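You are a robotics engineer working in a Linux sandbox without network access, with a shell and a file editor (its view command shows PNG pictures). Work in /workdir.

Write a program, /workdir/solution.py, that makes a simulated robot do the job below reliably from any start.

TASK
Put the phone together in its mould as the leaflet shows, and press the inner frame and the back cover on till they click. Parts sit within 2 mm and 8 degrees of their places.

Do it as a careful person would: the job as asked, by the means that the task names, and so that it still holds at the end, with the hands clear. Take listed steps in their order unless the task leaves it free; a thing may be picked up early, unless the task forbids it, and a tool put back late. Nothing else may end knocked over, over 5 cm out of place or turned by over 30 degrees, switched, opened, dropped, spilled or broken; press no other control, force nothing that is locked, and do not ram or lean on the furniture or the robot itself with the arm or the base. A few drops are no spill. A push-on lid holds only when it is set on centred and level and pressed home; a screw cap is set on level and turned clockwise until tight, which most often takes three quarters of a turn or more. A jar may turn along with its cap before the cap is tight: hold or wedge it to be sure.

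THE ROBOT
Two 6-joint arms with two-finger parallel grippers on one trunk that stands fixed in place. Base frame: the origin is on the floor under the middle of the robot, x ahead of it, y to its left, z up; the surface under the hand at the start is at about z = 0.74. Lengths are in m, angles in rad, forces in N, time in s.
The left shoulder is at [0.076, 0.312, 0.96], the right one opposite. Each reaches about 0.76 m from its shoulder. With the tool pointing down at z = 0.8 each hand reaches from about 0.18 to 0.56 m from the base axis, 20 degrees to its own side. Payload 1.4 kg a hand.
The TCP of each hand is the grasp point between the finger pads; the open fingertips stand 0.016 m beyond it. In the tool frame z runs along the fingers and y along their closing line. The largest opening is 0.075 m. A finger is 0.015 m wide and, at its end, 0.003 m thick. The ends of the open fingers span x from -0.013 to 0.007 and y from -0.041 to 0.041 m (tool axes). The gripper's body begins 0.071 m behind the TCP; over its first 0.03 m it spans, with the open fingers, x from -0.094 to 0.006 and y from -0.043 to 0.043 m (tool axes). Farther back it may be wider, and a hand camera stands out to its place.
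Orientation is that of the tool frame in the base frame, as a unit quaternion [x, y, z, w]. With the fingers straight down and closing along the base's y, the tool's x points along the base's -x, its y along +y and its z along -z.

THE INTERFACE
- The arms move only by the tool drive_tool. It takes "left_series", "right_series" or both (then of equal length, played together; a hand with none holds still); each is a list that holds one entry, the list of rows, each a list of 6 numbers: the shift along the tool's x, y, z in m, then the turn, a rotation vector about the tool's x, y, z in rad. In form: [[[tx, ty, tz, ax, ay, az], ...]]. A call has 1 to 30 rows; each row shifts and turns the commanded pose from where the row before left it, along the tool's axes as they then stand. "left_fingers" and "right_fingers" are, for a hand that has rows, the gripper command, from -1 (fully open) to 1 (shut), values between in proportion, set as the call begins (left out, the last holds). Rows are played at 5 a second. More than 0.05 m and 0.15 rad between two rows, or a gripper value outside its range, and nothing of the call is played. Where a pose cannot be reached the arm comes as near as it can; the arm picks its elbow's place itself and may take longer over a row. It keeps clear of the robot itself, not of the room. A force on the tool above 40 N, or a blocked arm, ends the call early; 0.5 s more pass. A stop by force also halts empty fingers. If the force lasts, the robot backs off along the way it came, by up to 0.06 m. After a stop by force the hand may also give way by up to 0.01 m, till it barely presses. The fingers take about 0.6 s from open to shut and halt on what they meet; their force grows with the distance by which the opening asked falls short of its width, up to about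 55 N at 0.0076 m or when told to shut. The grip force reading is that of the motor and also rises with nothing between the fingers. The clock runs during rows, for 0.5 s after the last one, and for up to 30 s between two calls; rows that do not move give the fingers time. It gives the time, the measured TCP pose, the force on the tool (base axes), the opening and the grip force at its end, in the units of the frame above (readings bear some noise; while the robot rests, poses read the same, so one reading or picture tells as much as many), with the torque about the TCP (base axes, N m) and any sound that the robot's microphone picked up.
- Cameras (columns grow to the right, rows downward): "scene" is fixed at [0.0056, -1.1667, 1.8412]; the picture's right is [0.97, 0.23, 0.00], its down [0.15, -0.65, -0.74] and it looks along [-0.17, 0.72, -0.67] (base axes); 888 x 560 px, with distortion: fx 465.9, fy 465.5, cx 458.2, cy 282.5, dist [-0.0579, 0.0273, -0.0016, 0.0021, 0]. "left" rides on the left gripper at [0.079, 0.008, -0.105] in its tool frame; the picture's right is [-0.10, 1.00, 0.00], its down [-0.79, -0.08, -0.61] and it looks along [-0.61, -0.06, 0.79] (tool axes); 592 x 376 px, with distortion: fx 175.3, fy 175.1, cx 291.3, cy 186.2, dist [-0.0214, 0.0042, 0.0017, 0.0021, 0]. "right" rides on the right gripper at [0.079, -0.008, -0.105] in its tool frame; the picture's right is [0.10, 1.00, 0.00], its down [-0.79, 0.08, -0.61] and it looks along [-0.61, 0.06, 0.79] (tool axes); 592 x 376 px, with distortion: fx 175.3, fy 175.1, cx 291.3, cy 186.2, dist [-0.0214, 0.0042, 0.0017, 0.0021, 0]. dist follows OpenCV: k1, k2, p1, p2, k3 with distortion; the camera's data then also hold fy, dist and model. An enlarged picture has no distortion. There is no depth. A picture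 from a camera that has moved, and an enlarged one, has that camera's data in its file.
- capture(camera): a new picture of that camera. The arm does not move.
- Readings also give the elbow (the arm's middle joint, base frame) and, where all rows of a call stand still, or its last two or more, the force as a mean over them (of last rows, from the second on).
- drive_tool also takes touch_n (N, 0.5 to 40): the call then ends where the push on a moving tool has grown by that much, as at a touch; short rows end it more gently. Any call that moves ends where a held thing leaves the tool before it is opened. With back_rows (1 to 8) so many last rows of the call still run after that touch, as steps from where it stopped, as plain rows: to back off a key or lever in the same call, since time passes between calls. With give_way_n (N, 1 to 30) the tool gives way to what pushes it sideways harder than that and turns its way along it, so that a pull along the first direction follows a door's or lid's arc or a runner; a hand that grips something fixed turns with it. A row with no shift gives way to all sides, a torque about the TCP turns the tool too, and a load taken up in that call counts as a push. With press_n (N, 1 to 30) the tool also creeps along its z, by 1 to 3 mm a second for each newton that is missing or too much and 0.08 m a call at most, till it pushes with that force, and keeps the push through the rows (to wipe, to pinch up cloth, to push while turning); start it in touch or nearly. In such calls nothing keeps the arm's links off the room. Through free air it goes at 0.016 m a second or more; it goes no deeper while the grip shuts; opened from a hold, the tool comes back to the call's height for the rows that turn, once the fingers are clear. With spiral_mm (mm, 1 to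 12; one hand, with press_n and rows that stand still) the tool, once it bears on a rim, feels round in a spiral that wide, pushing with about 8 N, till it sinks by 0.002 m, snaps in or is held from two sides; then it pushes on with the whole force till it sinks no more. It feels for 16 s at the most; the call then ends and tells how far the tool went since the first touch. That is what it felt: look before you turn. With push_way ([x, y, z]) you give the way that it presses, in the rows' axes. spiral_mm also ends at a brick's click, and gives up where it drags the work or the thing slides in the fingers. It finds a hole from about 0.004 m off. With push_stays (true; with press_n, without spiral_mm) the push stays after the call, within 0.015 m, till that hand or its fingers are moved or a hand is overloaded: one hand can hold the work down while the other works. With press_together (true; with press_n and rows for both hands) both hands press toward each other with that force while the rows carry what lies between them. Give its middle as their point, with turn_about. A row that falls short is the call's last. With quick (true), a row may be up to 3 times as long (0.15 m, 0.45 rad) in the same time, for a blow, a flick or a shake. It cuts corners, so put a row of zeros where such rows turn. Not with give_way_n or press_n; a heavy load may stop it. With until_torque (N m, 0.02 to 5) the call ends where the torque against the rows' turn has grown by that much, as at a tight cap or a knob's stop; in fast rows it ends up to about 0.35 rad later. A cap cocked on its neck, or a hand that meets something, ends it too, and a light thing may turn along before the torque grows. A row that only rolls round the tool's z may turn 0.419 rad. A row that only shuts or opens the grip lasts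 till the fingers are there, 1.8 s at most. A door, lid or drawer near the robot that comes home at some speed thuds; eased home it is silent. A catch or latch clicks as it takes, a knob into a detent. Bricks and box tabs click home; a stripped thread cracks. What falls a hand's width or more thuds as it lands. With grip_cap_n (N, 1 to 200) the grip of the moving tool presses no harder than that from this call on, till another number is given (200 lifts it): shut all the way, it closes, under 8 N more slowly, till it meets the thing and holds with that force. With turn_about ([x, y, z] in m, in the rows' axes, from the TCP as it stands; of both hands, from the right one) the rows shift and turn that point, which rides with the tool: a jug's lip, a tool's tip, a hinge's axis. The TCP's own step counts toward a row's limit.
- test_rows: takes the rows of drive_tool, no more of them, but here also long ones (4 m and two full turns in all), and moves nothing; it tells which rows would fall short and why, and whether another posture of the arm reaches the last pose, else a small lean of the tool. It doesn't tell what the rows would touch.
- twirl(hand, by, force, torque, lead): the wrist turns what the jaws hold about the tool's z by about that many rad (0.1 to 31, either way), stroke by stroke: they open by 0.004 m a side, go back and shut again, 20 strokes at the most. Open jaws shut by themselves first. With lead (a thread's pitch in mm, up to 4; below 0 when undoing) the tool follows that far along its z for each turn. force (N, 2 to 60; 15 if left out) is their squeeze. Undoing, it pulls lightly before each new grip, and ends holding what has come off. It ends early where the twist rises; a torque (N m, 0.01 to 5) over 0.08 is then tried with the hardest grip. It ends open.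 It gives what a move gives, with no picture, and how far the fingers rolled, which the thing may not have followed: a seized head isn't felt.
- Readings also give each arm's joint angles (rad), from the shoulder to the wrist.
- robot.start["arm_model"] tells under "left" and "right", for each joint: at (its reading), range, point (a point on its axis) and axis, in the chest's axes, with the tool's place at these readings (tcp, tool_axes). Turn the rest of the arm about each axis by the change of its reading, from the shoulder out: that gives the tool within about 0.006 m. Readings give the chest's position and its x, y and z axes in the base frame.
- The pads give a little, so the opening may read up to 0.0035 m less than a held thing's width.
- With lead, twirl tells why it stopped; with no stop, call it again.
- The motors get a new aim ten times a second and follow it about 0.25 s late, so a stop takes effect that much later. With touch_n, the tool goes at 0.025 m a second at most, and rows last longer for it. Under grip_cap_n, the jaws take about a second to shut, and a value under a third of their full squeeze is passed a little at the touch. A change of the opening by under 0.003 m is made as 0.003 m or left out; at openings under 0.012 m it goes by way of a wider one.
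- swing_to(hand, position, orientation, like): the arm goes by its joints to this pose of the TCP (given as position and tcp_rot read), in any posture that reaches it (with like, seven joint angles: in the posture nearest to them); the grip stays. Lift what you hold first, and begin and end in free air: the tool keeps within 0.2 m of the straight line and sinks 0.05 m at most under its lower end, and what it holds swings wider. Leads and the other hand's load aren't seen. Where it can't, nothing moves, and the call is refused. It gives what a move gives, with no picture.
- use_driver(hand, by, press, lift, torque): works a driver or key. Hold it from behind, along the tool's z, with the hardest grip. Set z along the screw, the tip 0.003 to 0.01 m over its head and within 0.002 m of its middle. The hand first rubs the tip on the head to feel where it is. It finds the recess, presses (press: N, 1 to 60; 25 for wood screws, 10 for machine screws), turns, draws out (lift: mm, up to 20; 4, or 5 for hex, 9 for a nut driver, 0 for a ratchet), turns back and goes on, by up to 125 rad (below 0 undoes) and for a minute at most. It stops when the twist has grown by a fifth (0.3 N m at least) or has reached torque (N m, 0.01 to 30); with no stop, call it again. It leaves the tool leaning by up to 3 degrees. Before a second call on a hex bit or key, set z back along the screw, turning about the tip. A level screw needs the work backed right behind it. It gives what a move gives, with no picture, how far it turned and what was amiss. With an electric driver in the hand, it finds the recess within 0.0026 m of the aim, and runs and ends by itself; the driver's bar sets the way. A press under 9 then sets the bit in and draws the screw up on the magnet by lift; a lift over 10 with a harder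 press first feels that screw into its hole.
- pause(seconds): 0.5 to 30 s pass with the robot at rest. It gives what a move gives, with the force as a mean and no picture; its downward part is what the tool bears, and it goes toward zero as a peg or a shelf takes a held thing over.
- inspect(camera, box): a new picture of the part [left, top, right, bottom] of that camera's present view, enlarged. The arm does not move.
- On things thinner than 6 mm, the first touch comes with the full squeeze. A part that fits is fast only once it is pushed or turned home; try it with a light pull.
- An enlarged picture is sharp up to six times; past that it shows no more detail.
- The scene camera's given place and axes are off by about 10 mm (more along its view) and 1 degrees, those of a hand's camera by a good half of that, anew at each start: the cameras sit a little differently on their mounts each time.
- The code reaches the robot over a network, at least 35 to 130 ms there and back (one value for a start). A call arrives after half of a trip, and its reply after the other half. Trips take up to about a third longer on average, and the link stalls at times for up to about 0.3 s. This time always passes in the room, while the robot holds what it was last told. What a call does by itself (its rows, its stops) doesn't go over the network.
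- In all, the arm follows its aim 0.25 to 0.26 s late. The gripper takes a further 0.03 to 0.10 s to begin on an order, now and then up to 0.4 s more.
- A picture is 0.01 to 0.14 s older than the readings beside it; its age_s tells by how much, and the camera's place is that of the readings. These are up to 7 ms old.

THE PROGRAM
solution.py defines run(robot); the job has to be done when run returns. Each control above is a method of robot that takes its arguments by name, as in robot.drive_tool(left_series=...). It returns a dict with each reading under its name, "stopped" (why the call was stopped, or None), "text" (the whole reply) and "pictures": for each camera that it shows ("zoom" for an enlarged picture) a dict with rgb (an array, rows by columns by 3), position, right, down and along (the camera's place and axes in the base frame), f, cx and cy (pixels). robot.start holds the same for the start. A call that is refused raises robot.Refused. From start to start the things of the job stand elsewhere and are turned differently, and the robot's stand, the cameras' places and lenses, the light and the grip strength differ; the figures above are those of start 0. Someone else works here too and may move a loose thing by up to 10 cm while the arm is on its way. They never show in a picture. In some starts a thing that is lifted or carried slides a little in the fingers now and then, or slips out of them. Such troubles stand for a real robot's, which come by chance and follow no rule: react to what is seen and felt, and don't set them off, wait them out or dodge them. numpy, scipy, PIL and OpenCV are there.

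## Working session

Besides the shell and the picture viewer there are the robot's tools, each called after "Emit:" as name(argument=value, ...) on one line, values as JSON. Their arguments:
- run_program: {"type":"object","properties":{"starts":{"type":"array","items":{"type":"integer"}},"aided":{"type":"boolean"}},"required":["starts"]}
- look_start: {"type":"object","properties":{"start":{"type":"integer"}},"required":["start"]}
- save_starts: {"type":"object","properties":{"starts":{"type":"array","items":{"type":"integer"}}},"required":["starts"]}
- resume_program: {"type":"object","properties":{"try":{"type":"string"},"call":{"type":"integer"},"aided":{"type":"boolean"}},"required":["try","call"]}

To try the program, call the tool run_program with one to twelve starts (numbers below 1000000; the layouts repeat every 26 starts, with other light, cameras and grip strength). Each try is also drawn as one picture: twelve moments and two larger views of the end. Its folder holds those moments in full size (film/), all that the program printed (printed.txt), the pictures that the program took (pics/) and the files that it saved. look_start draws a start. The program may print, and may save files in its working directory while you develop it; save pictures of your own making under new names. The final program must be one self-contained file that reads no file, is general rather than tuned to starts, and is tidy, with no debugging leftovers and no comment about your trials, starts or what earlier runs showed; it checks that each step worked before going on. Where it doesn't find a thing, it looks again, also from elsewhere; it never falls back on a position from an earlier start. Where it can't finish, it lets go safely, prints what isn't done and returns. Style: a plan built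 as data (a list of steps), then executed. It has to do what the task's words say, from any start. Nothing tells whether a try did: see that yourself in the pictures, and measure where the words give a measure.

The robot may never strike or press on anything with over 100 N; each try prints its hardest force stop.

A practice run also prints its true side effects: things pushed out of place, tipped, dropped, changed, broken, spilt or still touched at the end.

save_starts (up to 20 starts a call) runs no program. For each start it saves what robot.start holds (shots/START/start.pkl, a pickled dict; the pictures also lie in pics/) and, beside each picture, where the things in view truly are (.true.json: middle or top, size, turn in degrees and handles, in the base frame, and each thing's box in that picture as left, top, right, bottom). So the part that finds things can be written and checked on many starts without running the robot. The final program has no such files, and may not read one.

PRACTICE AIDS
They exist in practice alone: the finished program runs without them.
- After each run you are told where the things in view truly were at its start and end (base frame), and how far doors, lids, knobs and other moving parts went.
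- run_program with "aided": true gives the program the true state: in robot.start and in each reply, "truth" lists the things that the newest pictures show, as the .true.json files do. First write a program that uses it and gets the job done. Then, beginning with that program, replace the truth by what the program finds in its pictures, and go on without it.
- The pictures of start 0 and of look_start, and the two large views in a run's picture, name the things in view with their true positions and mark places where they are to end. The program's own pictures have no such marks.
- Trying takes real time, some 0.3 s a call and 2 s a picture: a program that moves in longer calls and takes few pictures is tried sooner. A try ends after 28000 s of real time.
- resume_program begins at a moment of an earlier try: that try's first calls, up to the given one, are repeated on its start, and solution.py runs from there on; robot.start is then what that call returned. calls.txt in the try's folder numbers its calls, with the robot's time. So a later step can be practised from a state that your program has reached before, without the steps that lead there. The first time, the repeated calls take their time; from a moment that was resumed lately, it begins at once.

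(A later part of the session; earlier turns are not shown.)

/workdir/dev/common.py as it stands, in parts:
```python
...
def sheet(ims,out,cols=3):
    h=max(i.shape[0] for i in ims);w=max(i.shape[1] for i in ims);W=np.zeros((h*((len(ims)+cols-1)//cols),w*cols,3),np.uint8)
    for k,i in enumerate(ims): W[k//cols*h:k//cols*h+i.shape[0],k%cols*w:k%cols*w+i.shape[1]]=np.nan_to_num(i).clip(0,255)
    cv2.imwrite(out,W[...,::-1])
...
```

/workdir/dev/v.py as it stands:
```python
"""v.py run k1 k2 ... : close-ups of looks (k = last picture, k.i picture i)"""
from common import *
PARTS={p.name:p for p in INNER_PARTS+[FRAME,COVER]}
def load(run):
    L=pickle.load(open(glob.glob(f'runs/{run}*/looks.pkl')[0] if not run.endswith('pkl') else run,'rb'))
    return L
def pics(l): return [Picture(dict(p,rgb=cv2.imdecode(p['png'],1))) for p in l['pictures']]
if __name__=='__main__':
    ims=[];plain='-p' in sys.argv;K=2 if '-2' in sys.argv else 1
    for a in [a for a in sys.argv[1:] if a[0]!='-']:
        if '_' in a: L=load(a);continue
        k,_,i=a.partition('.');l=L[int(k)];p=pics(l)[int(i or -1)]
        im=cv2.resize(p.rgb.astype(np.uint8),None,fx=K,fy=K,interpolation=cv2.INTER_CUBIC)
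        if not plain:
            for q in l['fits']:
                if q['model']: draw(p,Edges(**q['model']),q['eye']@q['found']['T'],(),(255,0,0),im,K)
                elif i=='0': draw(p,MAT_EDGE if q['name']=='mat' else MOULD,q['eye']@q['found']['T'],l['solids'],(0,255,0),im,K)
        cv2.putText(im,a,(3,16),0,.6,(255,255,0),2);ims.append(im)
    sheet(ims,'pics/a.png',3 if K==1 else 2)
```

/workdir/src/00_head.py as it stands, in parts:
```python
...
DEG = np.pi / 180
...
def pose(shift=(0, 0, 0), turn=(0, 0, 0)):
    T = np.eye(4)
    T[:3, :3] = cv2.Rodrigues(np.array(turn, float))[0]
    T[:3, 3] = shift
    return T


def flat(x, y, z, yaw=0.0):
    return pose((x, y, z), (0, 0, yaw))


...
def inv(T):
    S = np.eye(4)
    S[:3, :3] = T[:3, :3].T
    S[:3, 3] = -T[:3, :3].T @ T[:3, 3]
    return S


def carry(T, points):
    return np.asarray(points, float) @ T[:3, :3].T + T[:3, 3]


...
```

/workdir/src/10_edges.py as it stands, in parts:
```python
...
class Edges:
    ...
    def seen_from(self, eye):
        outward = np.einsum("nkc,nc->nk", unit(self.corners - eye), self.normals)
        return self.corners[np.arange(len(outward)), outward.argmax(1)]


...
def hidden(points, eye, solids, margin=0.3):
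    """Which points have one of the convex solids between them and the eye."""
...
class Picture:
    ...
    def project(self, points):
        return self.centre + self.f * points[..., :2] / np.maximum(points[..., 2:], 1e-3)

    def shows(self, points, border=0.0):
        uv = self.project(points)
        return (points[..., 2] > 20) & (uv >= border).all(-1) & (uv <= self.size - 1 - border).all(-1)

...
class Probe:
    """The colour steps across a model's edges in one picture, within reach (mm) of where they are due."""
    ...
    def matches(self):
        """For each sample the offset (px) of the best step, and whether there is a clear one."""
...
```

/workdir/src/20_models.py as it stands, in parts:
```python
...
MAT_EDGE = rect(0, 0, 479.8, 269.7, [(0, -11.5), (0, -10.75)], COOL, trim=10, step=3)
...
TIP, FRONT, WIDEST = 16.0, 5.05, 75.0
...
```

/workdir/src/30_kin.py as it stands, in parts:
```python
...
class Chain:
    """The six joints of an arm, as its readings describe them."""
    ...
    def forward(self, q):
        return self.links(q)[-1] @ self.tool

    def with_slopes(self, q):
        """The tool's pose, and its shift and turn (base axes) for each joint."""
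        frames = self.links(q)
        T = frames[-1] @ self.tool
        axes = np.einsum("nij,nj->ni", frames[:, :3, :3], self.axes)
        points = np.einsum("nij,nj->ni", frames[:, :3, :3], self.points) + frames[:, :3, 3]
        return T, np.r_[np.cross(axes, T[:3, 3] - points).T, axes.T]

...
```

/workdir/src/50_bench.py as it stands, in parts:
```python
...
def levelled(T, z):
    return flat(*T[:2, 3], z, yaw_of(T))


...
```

View /workdir/start0/pics/000_scene.png

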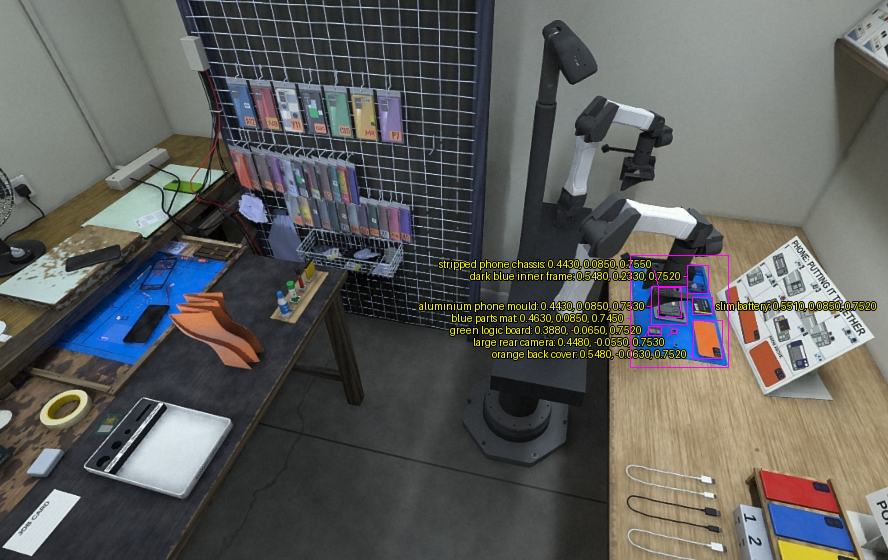

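```bash
cd /workdir; ls runs; ls runs/020_start18; cut -c1-200 runs/020_start18/log.txt | head -80
```

```text
002_start1
004_start0
005_start0
006_start4
007_start4
008_start5
008_start8
009_start5
010_start5
011_start5
012_start5
012_start8
013_start8
014_start5
015_start5
015_start8
016_start8
017_start8
018_start8
019_start8
020_start18
020_start3
020_start5
020_start9
021_start18
021_start5
022_start18
023_start18
024_start18
025_start18
025_start3
026_start18
026_start3
calls.txt
film
film.png
log.txt
looks.pkl
pics
printed.txt
solution.py
state_116.pkl
state_201.pkl
state_257.pkl
state_28.pkl
state_286.pkl
state_347.pkl
state_368.pkl
state_429.pkl
state_51.pkl
state_73.pkl
state_93.pkl
acquire left [0.41 -4.11 1.17 0.49 0.15 0.09] [511.12 135.55 751.70 0.00 0.00 -86.92] c 10
  L0l t14 c16 tip [-21.9 -47.3 149.7] d [ 0.6  4.9 -0.4] mat 0.86/319 !rul 0.29/20 
MOULD True [-0.10 -19.38 0.00 0.00 0.00 0.06]
  L1l t17 c22 tip [-141.8  -24.7  148.7] d [1.5 0.3 0.2] mat 0.90/401 mou 0.92/290 rul 0.84/75 
  L2l t21 c28 tip [ 72.1 -97.2 144.2] d [-3.4 -0.1 -2.8] mat 0.85/283 mou 0.94/295 rul 0.85/46 
cand inner frame ((0.67 -148.08 84.56 -0.08) (0.42 -134.04 85.22 -0.23) (0.35 -44.05 89.15 2.14))
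cand battery ((0.82 0.55 89.40 3.10) (0.82 0.55 89.41 3.10) (0.39 1.13 60.09 0.05))
cand back cover ((0.82 148.27 85.95 -0.15) (0.52 144.55 85.62 -0.01) (0.42 -38.77 88.80 2.50))
cand logic board ((0.81 149.99 -74.90 3.09) (0.43 144.47 -75.22 3.26) (0.40 150.74 -89.00 2.96))
cand charging board ((0.86 -140.26 -74.87 -3.92) (0.86 -140.26 -74.87 -3.92) (0.40 -200.19 -79.07 5.64))
cand loudspeaker ((0.89 -200.36 -74.73 5.94) (0.48 63.75 1.69 -0.09) (0.45 63.75 1.68 -0.11))
cand large camera ((0.87 139.83 -14.92 6.26) (0.87 139.83 -14.92 6.26) (0.46 46.43 2.85 -0.32))
cand small camera ((0.83 199.98 -14.86 -3.99) (0.45 -77.85 -38.79 1.13) (0.43 -59.59 -55.95 5.56))
cand earpiece ((0.78 205.10 -99.89 -4.91) (0.50 49.07 2.69 -0.09) (0.49 -56.04 -24.04 0.88))
cand motor ((0.79 -140.24 -14.92 0.06) (0.78 -140.24 -14.92 0.06) (0.44 205.29 -60.88 0.06))
cand selfie camera ((0.87 205.02 -59.84 0.58) (0.47 -62.10 23.34 -1.45) (0.47 36.55 -65.93 6.66))
STATE logic board 28
PICK logic board left spot [5.00 -0.50 1.80 0.00 0.00 0.00] roll/pitch [ 0. -0.] cost 2.60 cpu 0.35 c 28
  L3l t40 c32 tip [152.1 -75.9  19.2] d [-4.7  0.1 -2.6] mat 0.94/156 mou 0.81/96 rul 0.81/25 log 0.89/177 [150.14 -74.66 -3.00 0.00 0.00 3.07] 
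TROUBLE the logic board is not where it was c 49
  L4l t60 c49 tip [153.8 -75.3   5.4] d [-0.1 -0.3 -0.2] mat 1.00/111 mou 0.76/87 rul 0.97/28 !log 0.48/96 [149.95 -74.83 -3.12 -0.02 -0.01 3.08] 
STATE charging board 51
PICK charging board left spot [-6.50 -0.60 1.80 0.00 0.00 0.00] roll/pitch [ 0. -0.] cost 2.60 cpu 0.36 c 51
  L5l t68 c55 tip [-144.8  -68.2   24.3] d [4.  5.5 2. ] mat 0.85/174 mou 0.86/165 !rul 0.68/30 cha 0.95/139 [-139.84 -74.87 -3.00 0.00 0.00 -3.70] 
  L6l t72 c59 tip [-147.4  -75.1    6.3] d [-0.6 -0.1 -0. ] mat 0.81/104 mou 0.86/140 !rul 0.68/26 cha 0.99/144 [-139.83 -74.79 -3.00 0.00 0.00 -3.72] 
  L7l t78 c66 tip [-147.7  -74.6   -1.3] d [-0.8  0.2 -0.1] mat 0.67/75 mou 0.86/124 !rul 0.53/16 cha 0.98/143 [-139.82 -75.09 -3.00 0.00 0.00 -3.72] 
  L8l t80 c69 tip [-145.8  -75.4   -1.2] d [0.2 0.  0.1] mat 0.80/89 mou 0.87/126 !rul 0.73/22 cha 1.00/146 [-139.87 -75.23 -3.00 0.00 0.00 -3.73] 
  CLOSED at [0.62 0.07 0.00 -0.01 0.54 0.73] opening 27.00 of 23 force 21.00
TROUBLE the fingers did not shut on the charging board c 71
STATE large camera 73
PICK large camera left spot [0.00 0.00 0.67 0.00 0.00 0.00] roll/pitch [  0. -12.] cost 4.04 cpu 0.48 c 73
  L9l t91 c77 tip [135.6 -15.9  15.1] d [-3.   0.8 -1.9] mat 0.97/156 mou 0.97/125 rul 0.95/35 lar 1.00/84 [139.86 -14.28 -3.00 0.00 0.00 5.87] 
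TROUBLE the large camera is not where it was c 91
  L10l t106 c91 tip [142.2 -13.6   6.7] d [-0.5  0.8  0.6] mat 0.98/151 mou 0.95/118 rul 0.86/31 !lar 0.11/9 [139.89 -14.36 -3.00 -0.00 0.00 5.85] 
STATE small camera 93
PICK small camera left spot [0.00 0.00 0.62 0.00 0.00 90.00] roll/pitch [  0. -21.] cost 5.20 cpu 1.17 c 93
  L11l t116 c97 tip [201.7 -13.9  21.7] d [ 1.9 -1.1 -0.9] mat 0.61/48 mou 0.87/143 !rul 0.00/0 sma 0.90/72 [199.90 -14.40 -3.00 0.00 0.00 -3.11] 
  settle failed 19.00 14 [-2.22 1.91 -6.41 0.25 0.50 -0.27]
TROUBLE the mat was not made out c 114
  L12l t137 c114 tip [202.1  -9.4  12.9] d [0. 0. 0.] !mat 0.39/29 
STATE earpiece 116
PICK earpiece left spot [-2.55 0.00 0.70 0.00 0.00 0.00] roll/pitch [ 0. -3.] cost 4.83 cpu 0.47 c 116
  L13l t145 c120 tip [204.1 -96.9  29.7] d [-2.3  1.1 -0.2] mat 0.62/90 !mou 0.00/0 !rul 0.35/9 ear 0.91/91 [205.55 -98.82 -3.00 0.00 0.00 -4.40] 
  settle failed 19.30 14 [-5.20 -3.32 -9.17 -0.82 0.86 -0.02]
  L14l t167 c137 tip [207.7 -96.2  12.5] d [-1.1 -0.4 -1.7] mat 0.66/80 !mou 0.00/0 !rul 0.44/11 ear 0.83/83 [205.81 -98.85 -3.00 0.00 0.00 -4.45] 
  settle failed 18.40 14 [-1.05 -1.79 -4.93 -1.01 -0.44 -0.00]
  L15l t187 c154 tip [205.1 -97.    3.1] d [ 0.3 -0.   0.2] mat 0.71/87 !mou 0.00/0 !rul 0.48/12 ear 0.84/84 [206.04 -98.81 -3.00 0.00 0.00 -4.37] 
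  settle failed 19.30 14 [-2.63 -2.81 -5.66 -0.56 0.63 0.28]
  L16l t207 c170 tip [206.6 -96.1   3.8] d [-0.2 -0.1  0.2] mat 0.61/75 !mou 0.00/0 !rul 0.68/17 ear 0.67/67 [205.77 -98.84 -3.00 0.00 0.00 -4.39] 
  settle failed 17.50 14 [-4.19 -1.27 -7.16 0.15 1.57 0.06]
  L17l t224 c186 tip [207.5 -96.3   6.1] d [-0.4  1.4  1. ] mat 0.67/82 !mou 0.00/0 !rul 0.88/22 ear 0.65/65 [205.49 -99.01 -3.00 0.00 0.00 -4.39] 
TROUBLE the left arm was stopped: stopped in row 3 (left hand): the force on the tool passed its limit at 40 N (the readings are from after the stop); the commanded pose is now the measured one c 199
STATE selfie camera 201
PICK selfie camera left spot [0.00 0.00 0.48 0.00 0.00 0.00] roll/pitch [  0. -15.] cost 4.40 cpu 0.63 c 201
  L18l t248 c205 tip [209.5 -59.5  28.1] d [2.  0.1 1.9] mat 0.58/73 !mou 0.00/0 !rul 0.91/21 sel 0.86/65 [205.30 -59.21 -3.00 0.00 0.00 1.62] 
  settle failed 17.90 14 [-0.16 1.34 0.38 0.62 0.25 0.02]
  L19l t268 c222 tip [206.9 -59.9   5.1] d [-0.7  0.6 -0.4] mat 0.65/78 !mou 0.00/0 rul 0.96/23 sel 0.68/52 [205.28 -60.08 -3.00 0.00 0.00 1.66] 
  settle failed 18.80 14 [0.31 -0.96 -0.73 -0.08 -0.00 -0.11]
  L20l t288 c239 tip [208.1 -59.9   0.1] d [ 1.1 -0.9  0.6] mat 0.64/76 !mou 0.00/0 !rul 0.58/14 sel 0.76/58 [205.21 -60.04 -3.00 0.00 0.00 1.90] 
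  settle failed 17.30 14 [0.17 -1.28 -0.47 -0.32 -0.44 -0.09]
TROUBLE the selfie camera is not where it was c 255
  L21l t305 c255 tip [206.9 -58.9  -1.2] d [-0.2 -0.2 -0.5] mat 0.67/79 !mou 0.00/0 !rul 0.79/19 !sel 0.17/13 [205.14 -60.03 -2.98 0.00 0.00 1.85] 
STATE motor 257
PICK motor left spot [0.00 0.00 0.70 0.00 0.00 0.00] roll/pitch [ 0. -0.] cost 2.60 cpu 0.38 c 257
  L22l t315 c261 tip [-136.1  -12.4   21.2] d [4.9 0.9 0.8] mat 0.97/245 !mou 0.63/38 rul 0.96/44 mot 0.98/63 [-140.12 -15.09 -3.00 0.00 0.00 0.06] 
  L23l t322 c267 tip [-140.   -16.3    4.6] d [-0.3 -1.1 -0.4] mat 1.00/246 !mou 0.93/14 rul 0.93/39 mot 1.00/64 [-140.22 -15.06 -3.00 0.00 0.00 0.06] 
  settle failed 16.90 14 [-1.33 1.44 1.00 0.15 -0.23 0.02]
TROUBLE the motor is not where it was c 284
  L24l t340 c284 tip [-140.   -15.6   -3.2] d [-1.1  0.9  0.1] mat 0.84/197 !mou 1.00/10 rul 0.95/39 !mot 0.22/14 [-140.29 -15.06 -3.00 0.00 0.00 0.06] 
STATE loudspeaker 286
PICK loudspeaker left spot [9.60 0.00 0.70 0.00 0.00 0.00] roll/pitch [ 0. -0.] cost 5.00 cpu 0.35 c 286
  L25l t348 c290 tip [-186.7  -71.5   23.7] d [ 1.6 -1.1 -0.2] mat 0.90/140 mou 0.68/84 !rul 1.00/22 lou 0.98/114 [-199.79 -74.53 -3.00 0.00 0.00 5.94] 
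  L26l t351 c294 tip [-189.8  -74.     4.2] d [-0.9 -0.3 -0.2] mat 0.96/135 mou 0.71/57 !rul 1.00/19 lou 0.99/115 [-199.66 -74.58 -3.00 0.00 0.00 5.95] 
  L27l t358 c302 tip [-190.   -74.    -1.9] d [ 0.5 -0.2  0.4] mat 0.97/132 mou 0.69/45 !rul 1.00/18 lou 0.92/107 [-199.68 -74.44 -3.00 0.00 0.00 6.01] 
  L28l t359 c305 tip [-190.6  -73.5   -2. ] d [0.1 0.1 0.1] mat 0.97/133 mou 0.69/46 !rul 1.00/17 lou 0.92/107 [-199.72 -74.31 -3.00 0.00 0.00 6.08] 
  CLOSED at [-0.45 -0.13 0.30 0.29 0.43 -1.10] opening 18.20 of 19 force 20.70
  L29l t363 c309 tip [-190.4  -73.4   -2.2] d [-0.4 -0.2 -0.2] mat 0.97/138 mou 0.72/53 !rul 1.00/20 lou 0.99/105 [-199.66 -74.31 -3.00 -0.01 -0.03 6.12] 
  L30l t365 c312 tip [-190.4  -75.7   18.9] d [ 0.1  0.5 -0.1] mat 0.97/151 mou 0.78/92 !rul 0.64/14 
     held 0.96/102 18.20 moved [0.03 0.00 -0.00 0.00 0.00 -0.22] to seat [-140.71 -35.15 16.14 -0.24 -0.04 6.09]
  IN HAND [-0.30 -0.09 0.08 0.34 0.42 -1.08]
```

```bash
cd /workdir; python3 dev/v.py 020_start18 3 4 9 10 21 24 12.0 11.0 13.0
```

```text
(no output)
```

View /workdir/pics/a.png

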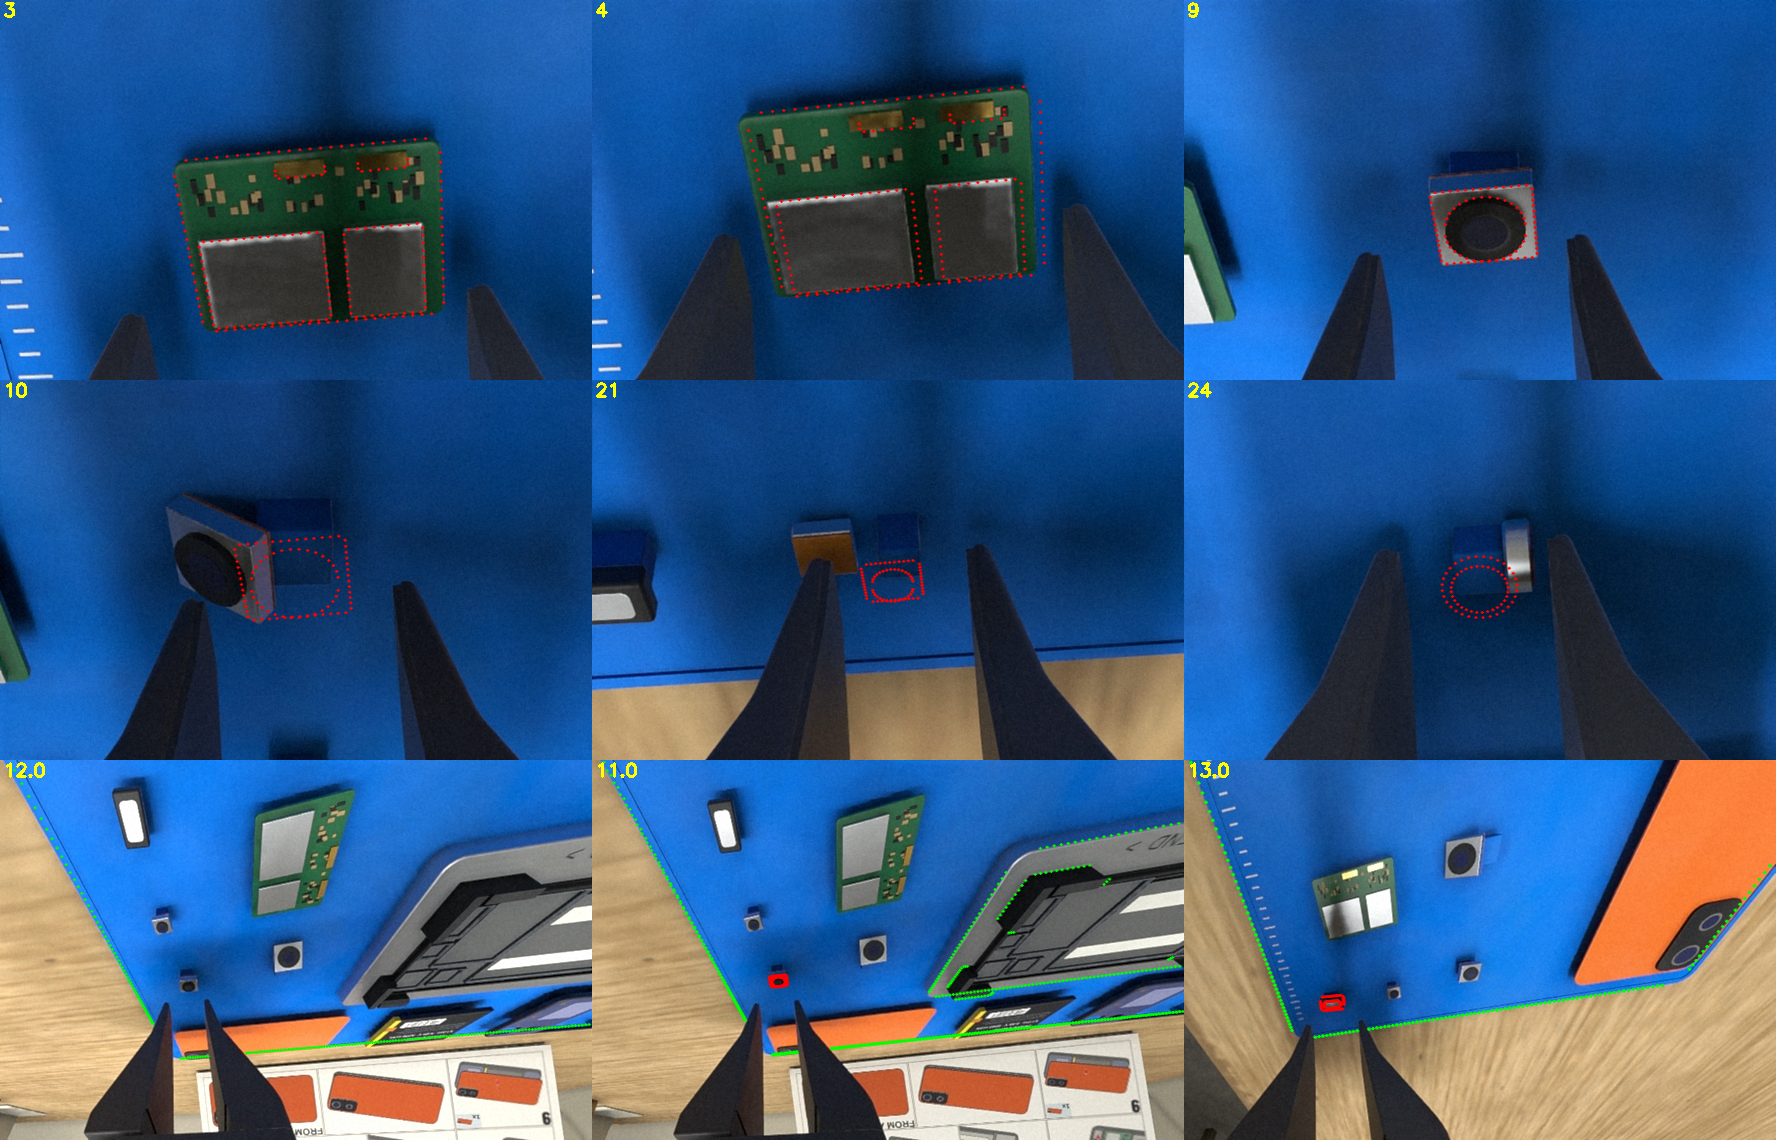

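```bash
cd /workdir; cat > dev/w.py <<'EOF'
"""w.py run k... : wide picture of looks with met (green) / unmet (red) mat samples"""
from v import *
ims=[]
for a in sys.argv[1:]:
    if '_' in a: L=load(a);continue
    l=L[int(a)];ps=pics(l);p=ps[0];K=1.5
    im=cv2.resize(p.rgb.astype(np.uint8),None,fx=K,fy=K,interpolation=cv2.INTER_CUBIC)
    T=inv(l['tool']@l['mount'])
    for model in (MAT_EDGE,):
        P=model.seen_from(inv(T)[:3,3]);C=carry(T,P);ok=~hidden(C,np.zeros(3),l['solids'])&p.shows(C,4)
        pr=Probe(p,P[ok],model[ok],T,0.45);off,clear=pr.matches();met=clear&(np.abs(off)<np.maximum(.2*pr.scale,.7))
        for u,m,c in zip(p.project(C[ok]),met,clear):
            cv2.circle(im,tuple(np.rint(((u+.5)*K-.5)*16).astype(int).tolist()),16,(0,255,0) if m else (255,255,0) if c else (255,0,0),-1,cv2.LINE_AA,4)
    cv2.putText(im,a,(3,16),0,.6,(255,255,0),2);ims.append(im)
sheet(ims,'pics/a.png',2)
EOF
python3 dev/w.py 020_start18 11 12 13 18
```

```text
(no output)
```

View /workdir/pics/a.png

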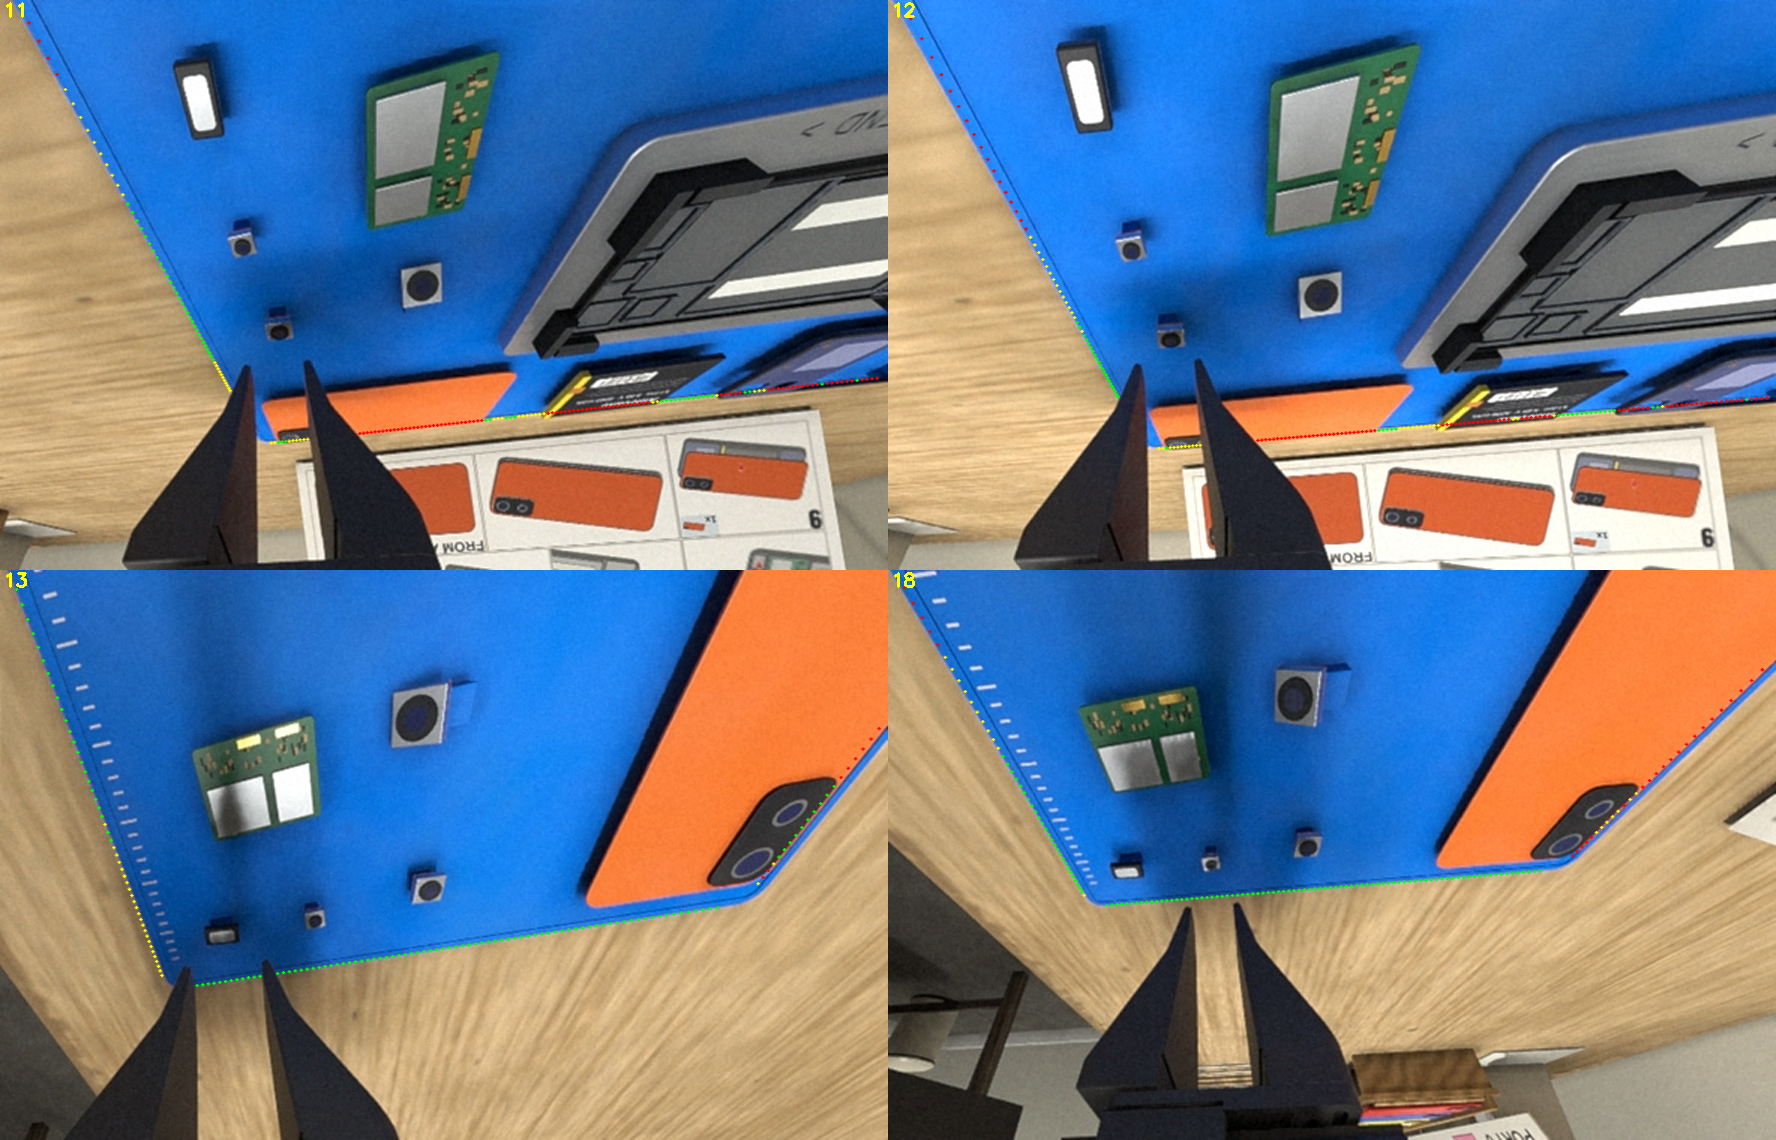

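```bash
cd /workdir; cat > dev/k1.py <<'EOF'
from v import *
from scipy.optimize import least_squares
for run in ('020_start5','020_start3','020_start9','020_start18','019_start8'):
    L=load(run);s=int(run.split('start')[1]);st=pickle.load(open(f'shots/{s}/start.pkl','rb'))
    for side in('right','left'):
        G=[l for l in L if l['side']==side and 'tool' in l and l['fits'] and l['fits'][0]['ok'] and l['fits'][0]['found']['share']>.8]
        # thin: only looks far apart in q
        K=[]
        for l in G:
            if K and np.abs(l['q']-K[-1]['q']).max()<.05: K[-1]=l
            else: K.append(l)
        if len(K)<8: continue
        ch=Chain(st,side);W0=ch.forward(K[0]['q'])@inv(K[0]['tool']);W0=levelled(W0,753)
        tip=pose((0,0,TIP))
        def pred(x,q,m):
            J=ch.with_slopes(q)[1]
            T=ch.forward(q+x[:6]+x[6:12]*J[2]/400)@tip@pose(x[19:22]*(m>1),np.r_[x[16:18],0]*(m>0))
            return inv(W0@flat(*x[12:16]))@T
        def res(x,m,raw=False):
            r=[]
            for l in K:
                T=pred(x,l['q'],m);S=l['tool']@tip
                r.append(np.r_[S[:3,3]-T[:3,3],cv2.Rodrigues(S[:3,:3]@T[:3,:3].T)[0].ravel()/DEG])
            r=np.array(r)
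            if raw: return r
            return np.r_[(r/[.5,.5,.5,.15,.15,.15]).ravel(),x/np.r_[[1.5*DEG]*5,4*DEG,[.8*DEG]*6,30,30,3,.1,.015,.015,1,1,1,1]]
        for m in(0,1,2):
            o=least_squares(res,np.zeros(22),args=(m,),x_scale='jac',loss='soft_l1');r=res(o.x,m,True)
            print(run,side,len(K),m,'sd',r.std(0),'max',np.abs(r).max(0),'tilt',o.x[16:18]/DEG,o.x[19:22])
        print('   off',o.x[:6]/DEG,'sag',o.x[6:12]/DEG)
EOF
python3 dev/k1.py
```

```text
020_start5 right 32 0 sd [0.77 0.64 1.15 0.22 0.23 0.1 ] max [1.57 1.72 2.23 0.64 0.6  0.22] tilt [0. 0.] [0. 0. 0.]
020_start5 right 32 1 sd [0.67 0.54 1.15 0.19 0.21 0.1 ] max [1.38 1.29 2.19 0.5  0.5  0.22] tilt [-0.   -0.42] [0. 0. 0.]
020_start5 right 32 2 sd [0.65 0.54 1.14 0.16 0.21 0.1 ] max [1.44 1.45 2.17 0.44 0.48 0.22] tilt [-0.09 -0.25] [ 0.73  0.64 -0.22]
   off [ 0.07 -1.13  0.33  0.69 -1.4   5.88] sag [-0.   -0.84 -0.76  1.16 -2.03  0.01]
020_start5 left 13 0 sd [0.64 0.48 0.73 0.22 0.21 0.07] max [1.67 0.93 2.   0.58 0.51 0.15] tilt [0. 0.] [0. 0. 0.]
020_start5 left 13 1 sd [0.41 0.31 0.73 0.15 0.22 0.07] max [1.03 0.75 1.91 0.44 0.73 0.13] tilt [-0.03 -0.47] [0. 0. 0.]
020_start5 left 13 2 sd [0.27 0.34 0.74 0.15 0.21 0.07] max [0.64 0.88 1.89 0.44 0.68 0.14] tilt [-0.01 -0.35] [ 0.68 -0.52  0.06]
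   off [ 0.03 -0.59  0.37 -1.35  0.37 -0.35] sag [ 0.   -0.27 -0.32 -0.06  0.1   0.02]
020_start3 left 50 0 sd [1.07 0.63 0.42 0.32 0.17 0.08] max [2.17 2.3  1.45 1.06 0.51 0.22] tilt [0. 0.] [0. 0. 0.]
020_start3 left 50 1 sd [0.87 0.49 0.43 0.19 0.22 0.08] max [1.68 1.88 1.65 0.64 0.58 0.2 ] tilt [-0.1  -0.62] [0. 0. 0.]
020_start3 left 50 2 sd [0.87 0.46 0.44 0.19 0.22 0.08] max [1.7  1.59 1.7  0.62 0.58 0.2 ] tilt [-0.1  -0.58] [ 0.5  -0.14 -0.28]
   off [-0.05 -1.25  0.8   1.08  0.23 -0.97] sag [-0.   -0.71 -0.02 -0.81 -0.16 -0.03]
020_start9 right 24 0 sd [1.57 0.74 0.55 0.11 0.27 0.15] max [4.95 1.74 1.17 0.27 0.75 0.36] tilt [0. 0.] [0. 0. 0.]
020_start9 right 24 1 sd [0.99 0.76 0.55 0.09 0.13 0.16] max [3.06 2.31 1.21 0.22 0.5  0.38] tilt [ 0.16 -0.6 ] [0. 0. 0.]
020_start9 right 24 2 sd [0.89 0.67 0.56 0.11 0.13 0.16] max [2.45 1.67 1.22 0.3  0.49 0.37] tilt [ 0.18 -0.54] [ 0.34 -0.42  0.29]
   off [ 0.   -0.37 -0.8   2.72 -0.58  0.88] sag [-0.   -0.63 -0.3  -1.09  0.25 -0.16]
020_start18 left 17 0 sd [1.47 0.67 1.08 0.22 0.27 0.11] max [3.55 1.91 2.4  0.6  0.47 0.26] tilt [0. 0.] [0. 0. 0.]
020_start18 left 17 1 sd [1.27 0.65 1.06 0.19 0.26 0.13] max [3.44 1.92 2.64 0.5  0.6  0.33] tilt [-0.24 -0.42] [0. 0. 0.]
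020_start18 left 17 2 sd [1.1  0.7  1.04 0.19 0.26 0.13] max [2.96 2.27 2.78 0.54 0.6  0.33] tilt [-0.22 -0.36] [ 0.94 -0.7  -1.2 ]
   off [-0.2  -0.53 -0.25  1.99 -0.55 -2.6 ] sag [-0.   -0.39 -1.49 -0.35 -0.22 -0.07]Traceback (most recent call last):
  File "/workdir/dev/k1.py", line 6, in <module>
    G=[l for l in L if l['side']==side and 'tool' in l and l['fits'] and l['fits'][0]['ok'] and l['fits'][0]['found']['share']>.8]
                                                           ~^^^^^^^^
KeyError: 'fits'
```

```bash
cd /workdir; grep -n -A22 "PICK inner frame" runs/020_start3/log.txt | cut -c1-190 | tail -16;  grep -n "RELEASE\|OFFSET\|PUSH" runs/020_start3/log.txt | cut -c1-150; ls runs/020_start3/film
```

```text
236-     held 0.87/248 66.80 moved [0.04 0.02 -0.00 0.01 0.01 -0.00] to seat [-148.64 104.47 15.46 0.05 -0.02 -0.13]
237-  IN HAND [0.29 0.20 -0.34 -0.37 -1.05 0.50]
238-  L112l t813 c764 tip [  0.1 -19.8  20.2] d [-0.4  2.1  0.7] mou 0.98/181 !cha 0.00/0 !mat 0.16/15 
239-     held 0.82/235 66.80 moved [0.02 0.04 0.00 0.02 -0.01 0.00] to seat [-0.65 0.18 16.08 -0.20 -0.10 -0.09]
240-  L113l t815 c767 tip [ -0.6 -20.   10.9] d [-1.2  0.5 -0.1] mou 0.96/201 !cha 0.00/0 mat 1.00/86 mould moved 0.5
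241-     held 0.79/225 66.80 moved [0.02 0.03 0.00 0.02 -0.01 0.02] to seat [-1.79 -0.25 6.71 -0.00 0.34 0.16]
242-  L114l t825 c777 tip [  1.2 -19.4   7.2] d [0.2 0.2 0.2] mou 0.96/193 !cha 0.00/0 mat 1.00/86 
243-     held 0.77/221 66.80 moved [-0.01 0.03 -0.00 0.05 0.22 0.04] to seat [0.19 0.24 3.05 0.20 0.06 -0.09]
244-  RELEASE inner frame [0.19 0.24 3.05 0.20 0.06 -0.09] c 777
245-  L115l t830 c782 tip [  1.6 -18.7  21.2] d [ 0.   0.  -0.2] mou 0.95/239 mat 1.00/88 inn 1.00/140 [0.85 -19.66 5.61 -0.53 0.11 0.05] 
246-  L116l t832 c785 tip [ 72.1 -17.9  21.1] d [-0.5  0.4  0.1] mou 0.97/159 mat 1.00/34 inn 1.00/100 [0.87 -19.69 5.61 -0.57 0.11 0.02] 
247-  OFFSET inner frame [0.28 0.05 1.61 -0.57 0.11 -0.03] sd [0.32 0.01 0.   0.  ] c 785
248-  L117l t836 c788 tip [  0.7 -19.1  21.4] d [ 0.1 -0.2 -0. ] mou 0.95/224 mat 1.00/96 
249-  L118l t841 c793 tip [  0.4 -20.6  12.1] d [ 0.3 -0.3 -0.1] mou 0.95/212 mat 1.00/91 
250-  HEARD snap c 797
251-  PUSH True (snap) calls 4
49:  RELEASE logic board [0.06 0.15 2.59 0.59 0.40 0.36] c 150
52:  OFFSET logic board [0.14 0.23 -0.15 0.92 0.33 0.12] sd [0.2  0.01 0.01 0.  ] c 158
69:  RELEASE charging board [0.31 0.37 2.41 0.15 0.12 0.25] c 190
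72:  OFFSET charging board [0.07 -0.56 0.45 -2.04 0.11 -0.11] sd [0.34 0.02 0.06 0.01] c 198
101:  RELEASE large camera [0.33 0.31 2.61 0.81 0.49 0.48] c 306
104:  OFFSET large camera [0.23 0.27 0.12 0.59 0.24 0.25] sd [0.23 0.03 0.02 0.01] c 314
148:  RELEASE earpiece [-0.06 0.22 3.45 1.14 1.17 0.12] c 536
151:  OFFSET earpiece [-0.23 0.56 0.01 0.04 0.15 0.16] sd [0.24 0.05 0.04 0.02] c 544
180:  RELEASE motor [-0.24 0.14 2.68 -1.13 -1.49 1.51] c 642
183:  OFFSET motor [-0.06 0.10 -0.36 0.24 0.28 -0.00] sd [0.24 0.03 0.05 0.  ] c 650
202:  RELEASE loudspeaker [-0.31 0.24 2.77 0.31 0.07 -0.65] c 686
205:  OFFSET loudspeaker [1.96 -0.51 -1.98 -0.37 -0.96 0.23] sd [0.22 0.03 0.01 0.01] c 694
224:  RELEASE battery [-0.03 0.33 2.80 0.08 0.11 0.18] c 734
227:  OFFSET battery [0.19 0.12 0.51 0.30 0.24 0.25] sd [0.33 0.01 0.01 0.  ] c 742
244:  RELEASE inner frame [0.19 0.24 3.05 0.20 0.06 -0.09] c 777
247:  OFFSET inner frame [0.28 0.05 1.61 -0.57 0.11 -0.03] sd [0.32 0.01 0.   0.  ] c 785
251:  PUSH True (snap) calls 4
254:  OFFSET inner frame [0.13 -0.24 0.28 -0.20 -0.02 0.00] sd [0.32 0.01 0.   0.  ] c 805
283:  RELEASE back cover [0.06 -0.27 5.54 -0.86 -0.04 -0.10] c 917
286:  OFFSET back cover [-0.26 -0.31 1.14 0.64 -0.26 -0.02] sd [0.11 0.   0.   0.  ] c 925
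289:  PUSH False () calls 5
292:  OFFSET back cover [-0.40 -0.40 1.04 0.57 -0.23 -0.01] sd [0.12 0.   0.   0.  ] c 944
00_0s.png
01_51s.png
02_86s.png
03_124s.png
04_174s.png
05_242s.png
06_370s.png
07_508s.png
08_661s.png
09_773s.png
10_906s.png
11_1006s.png
```

```bash
cd /workdir; python3 dev/v.py 020_start3 113.0 114.0 115.0 116.0 -p -2
```

```text
(no output)
```

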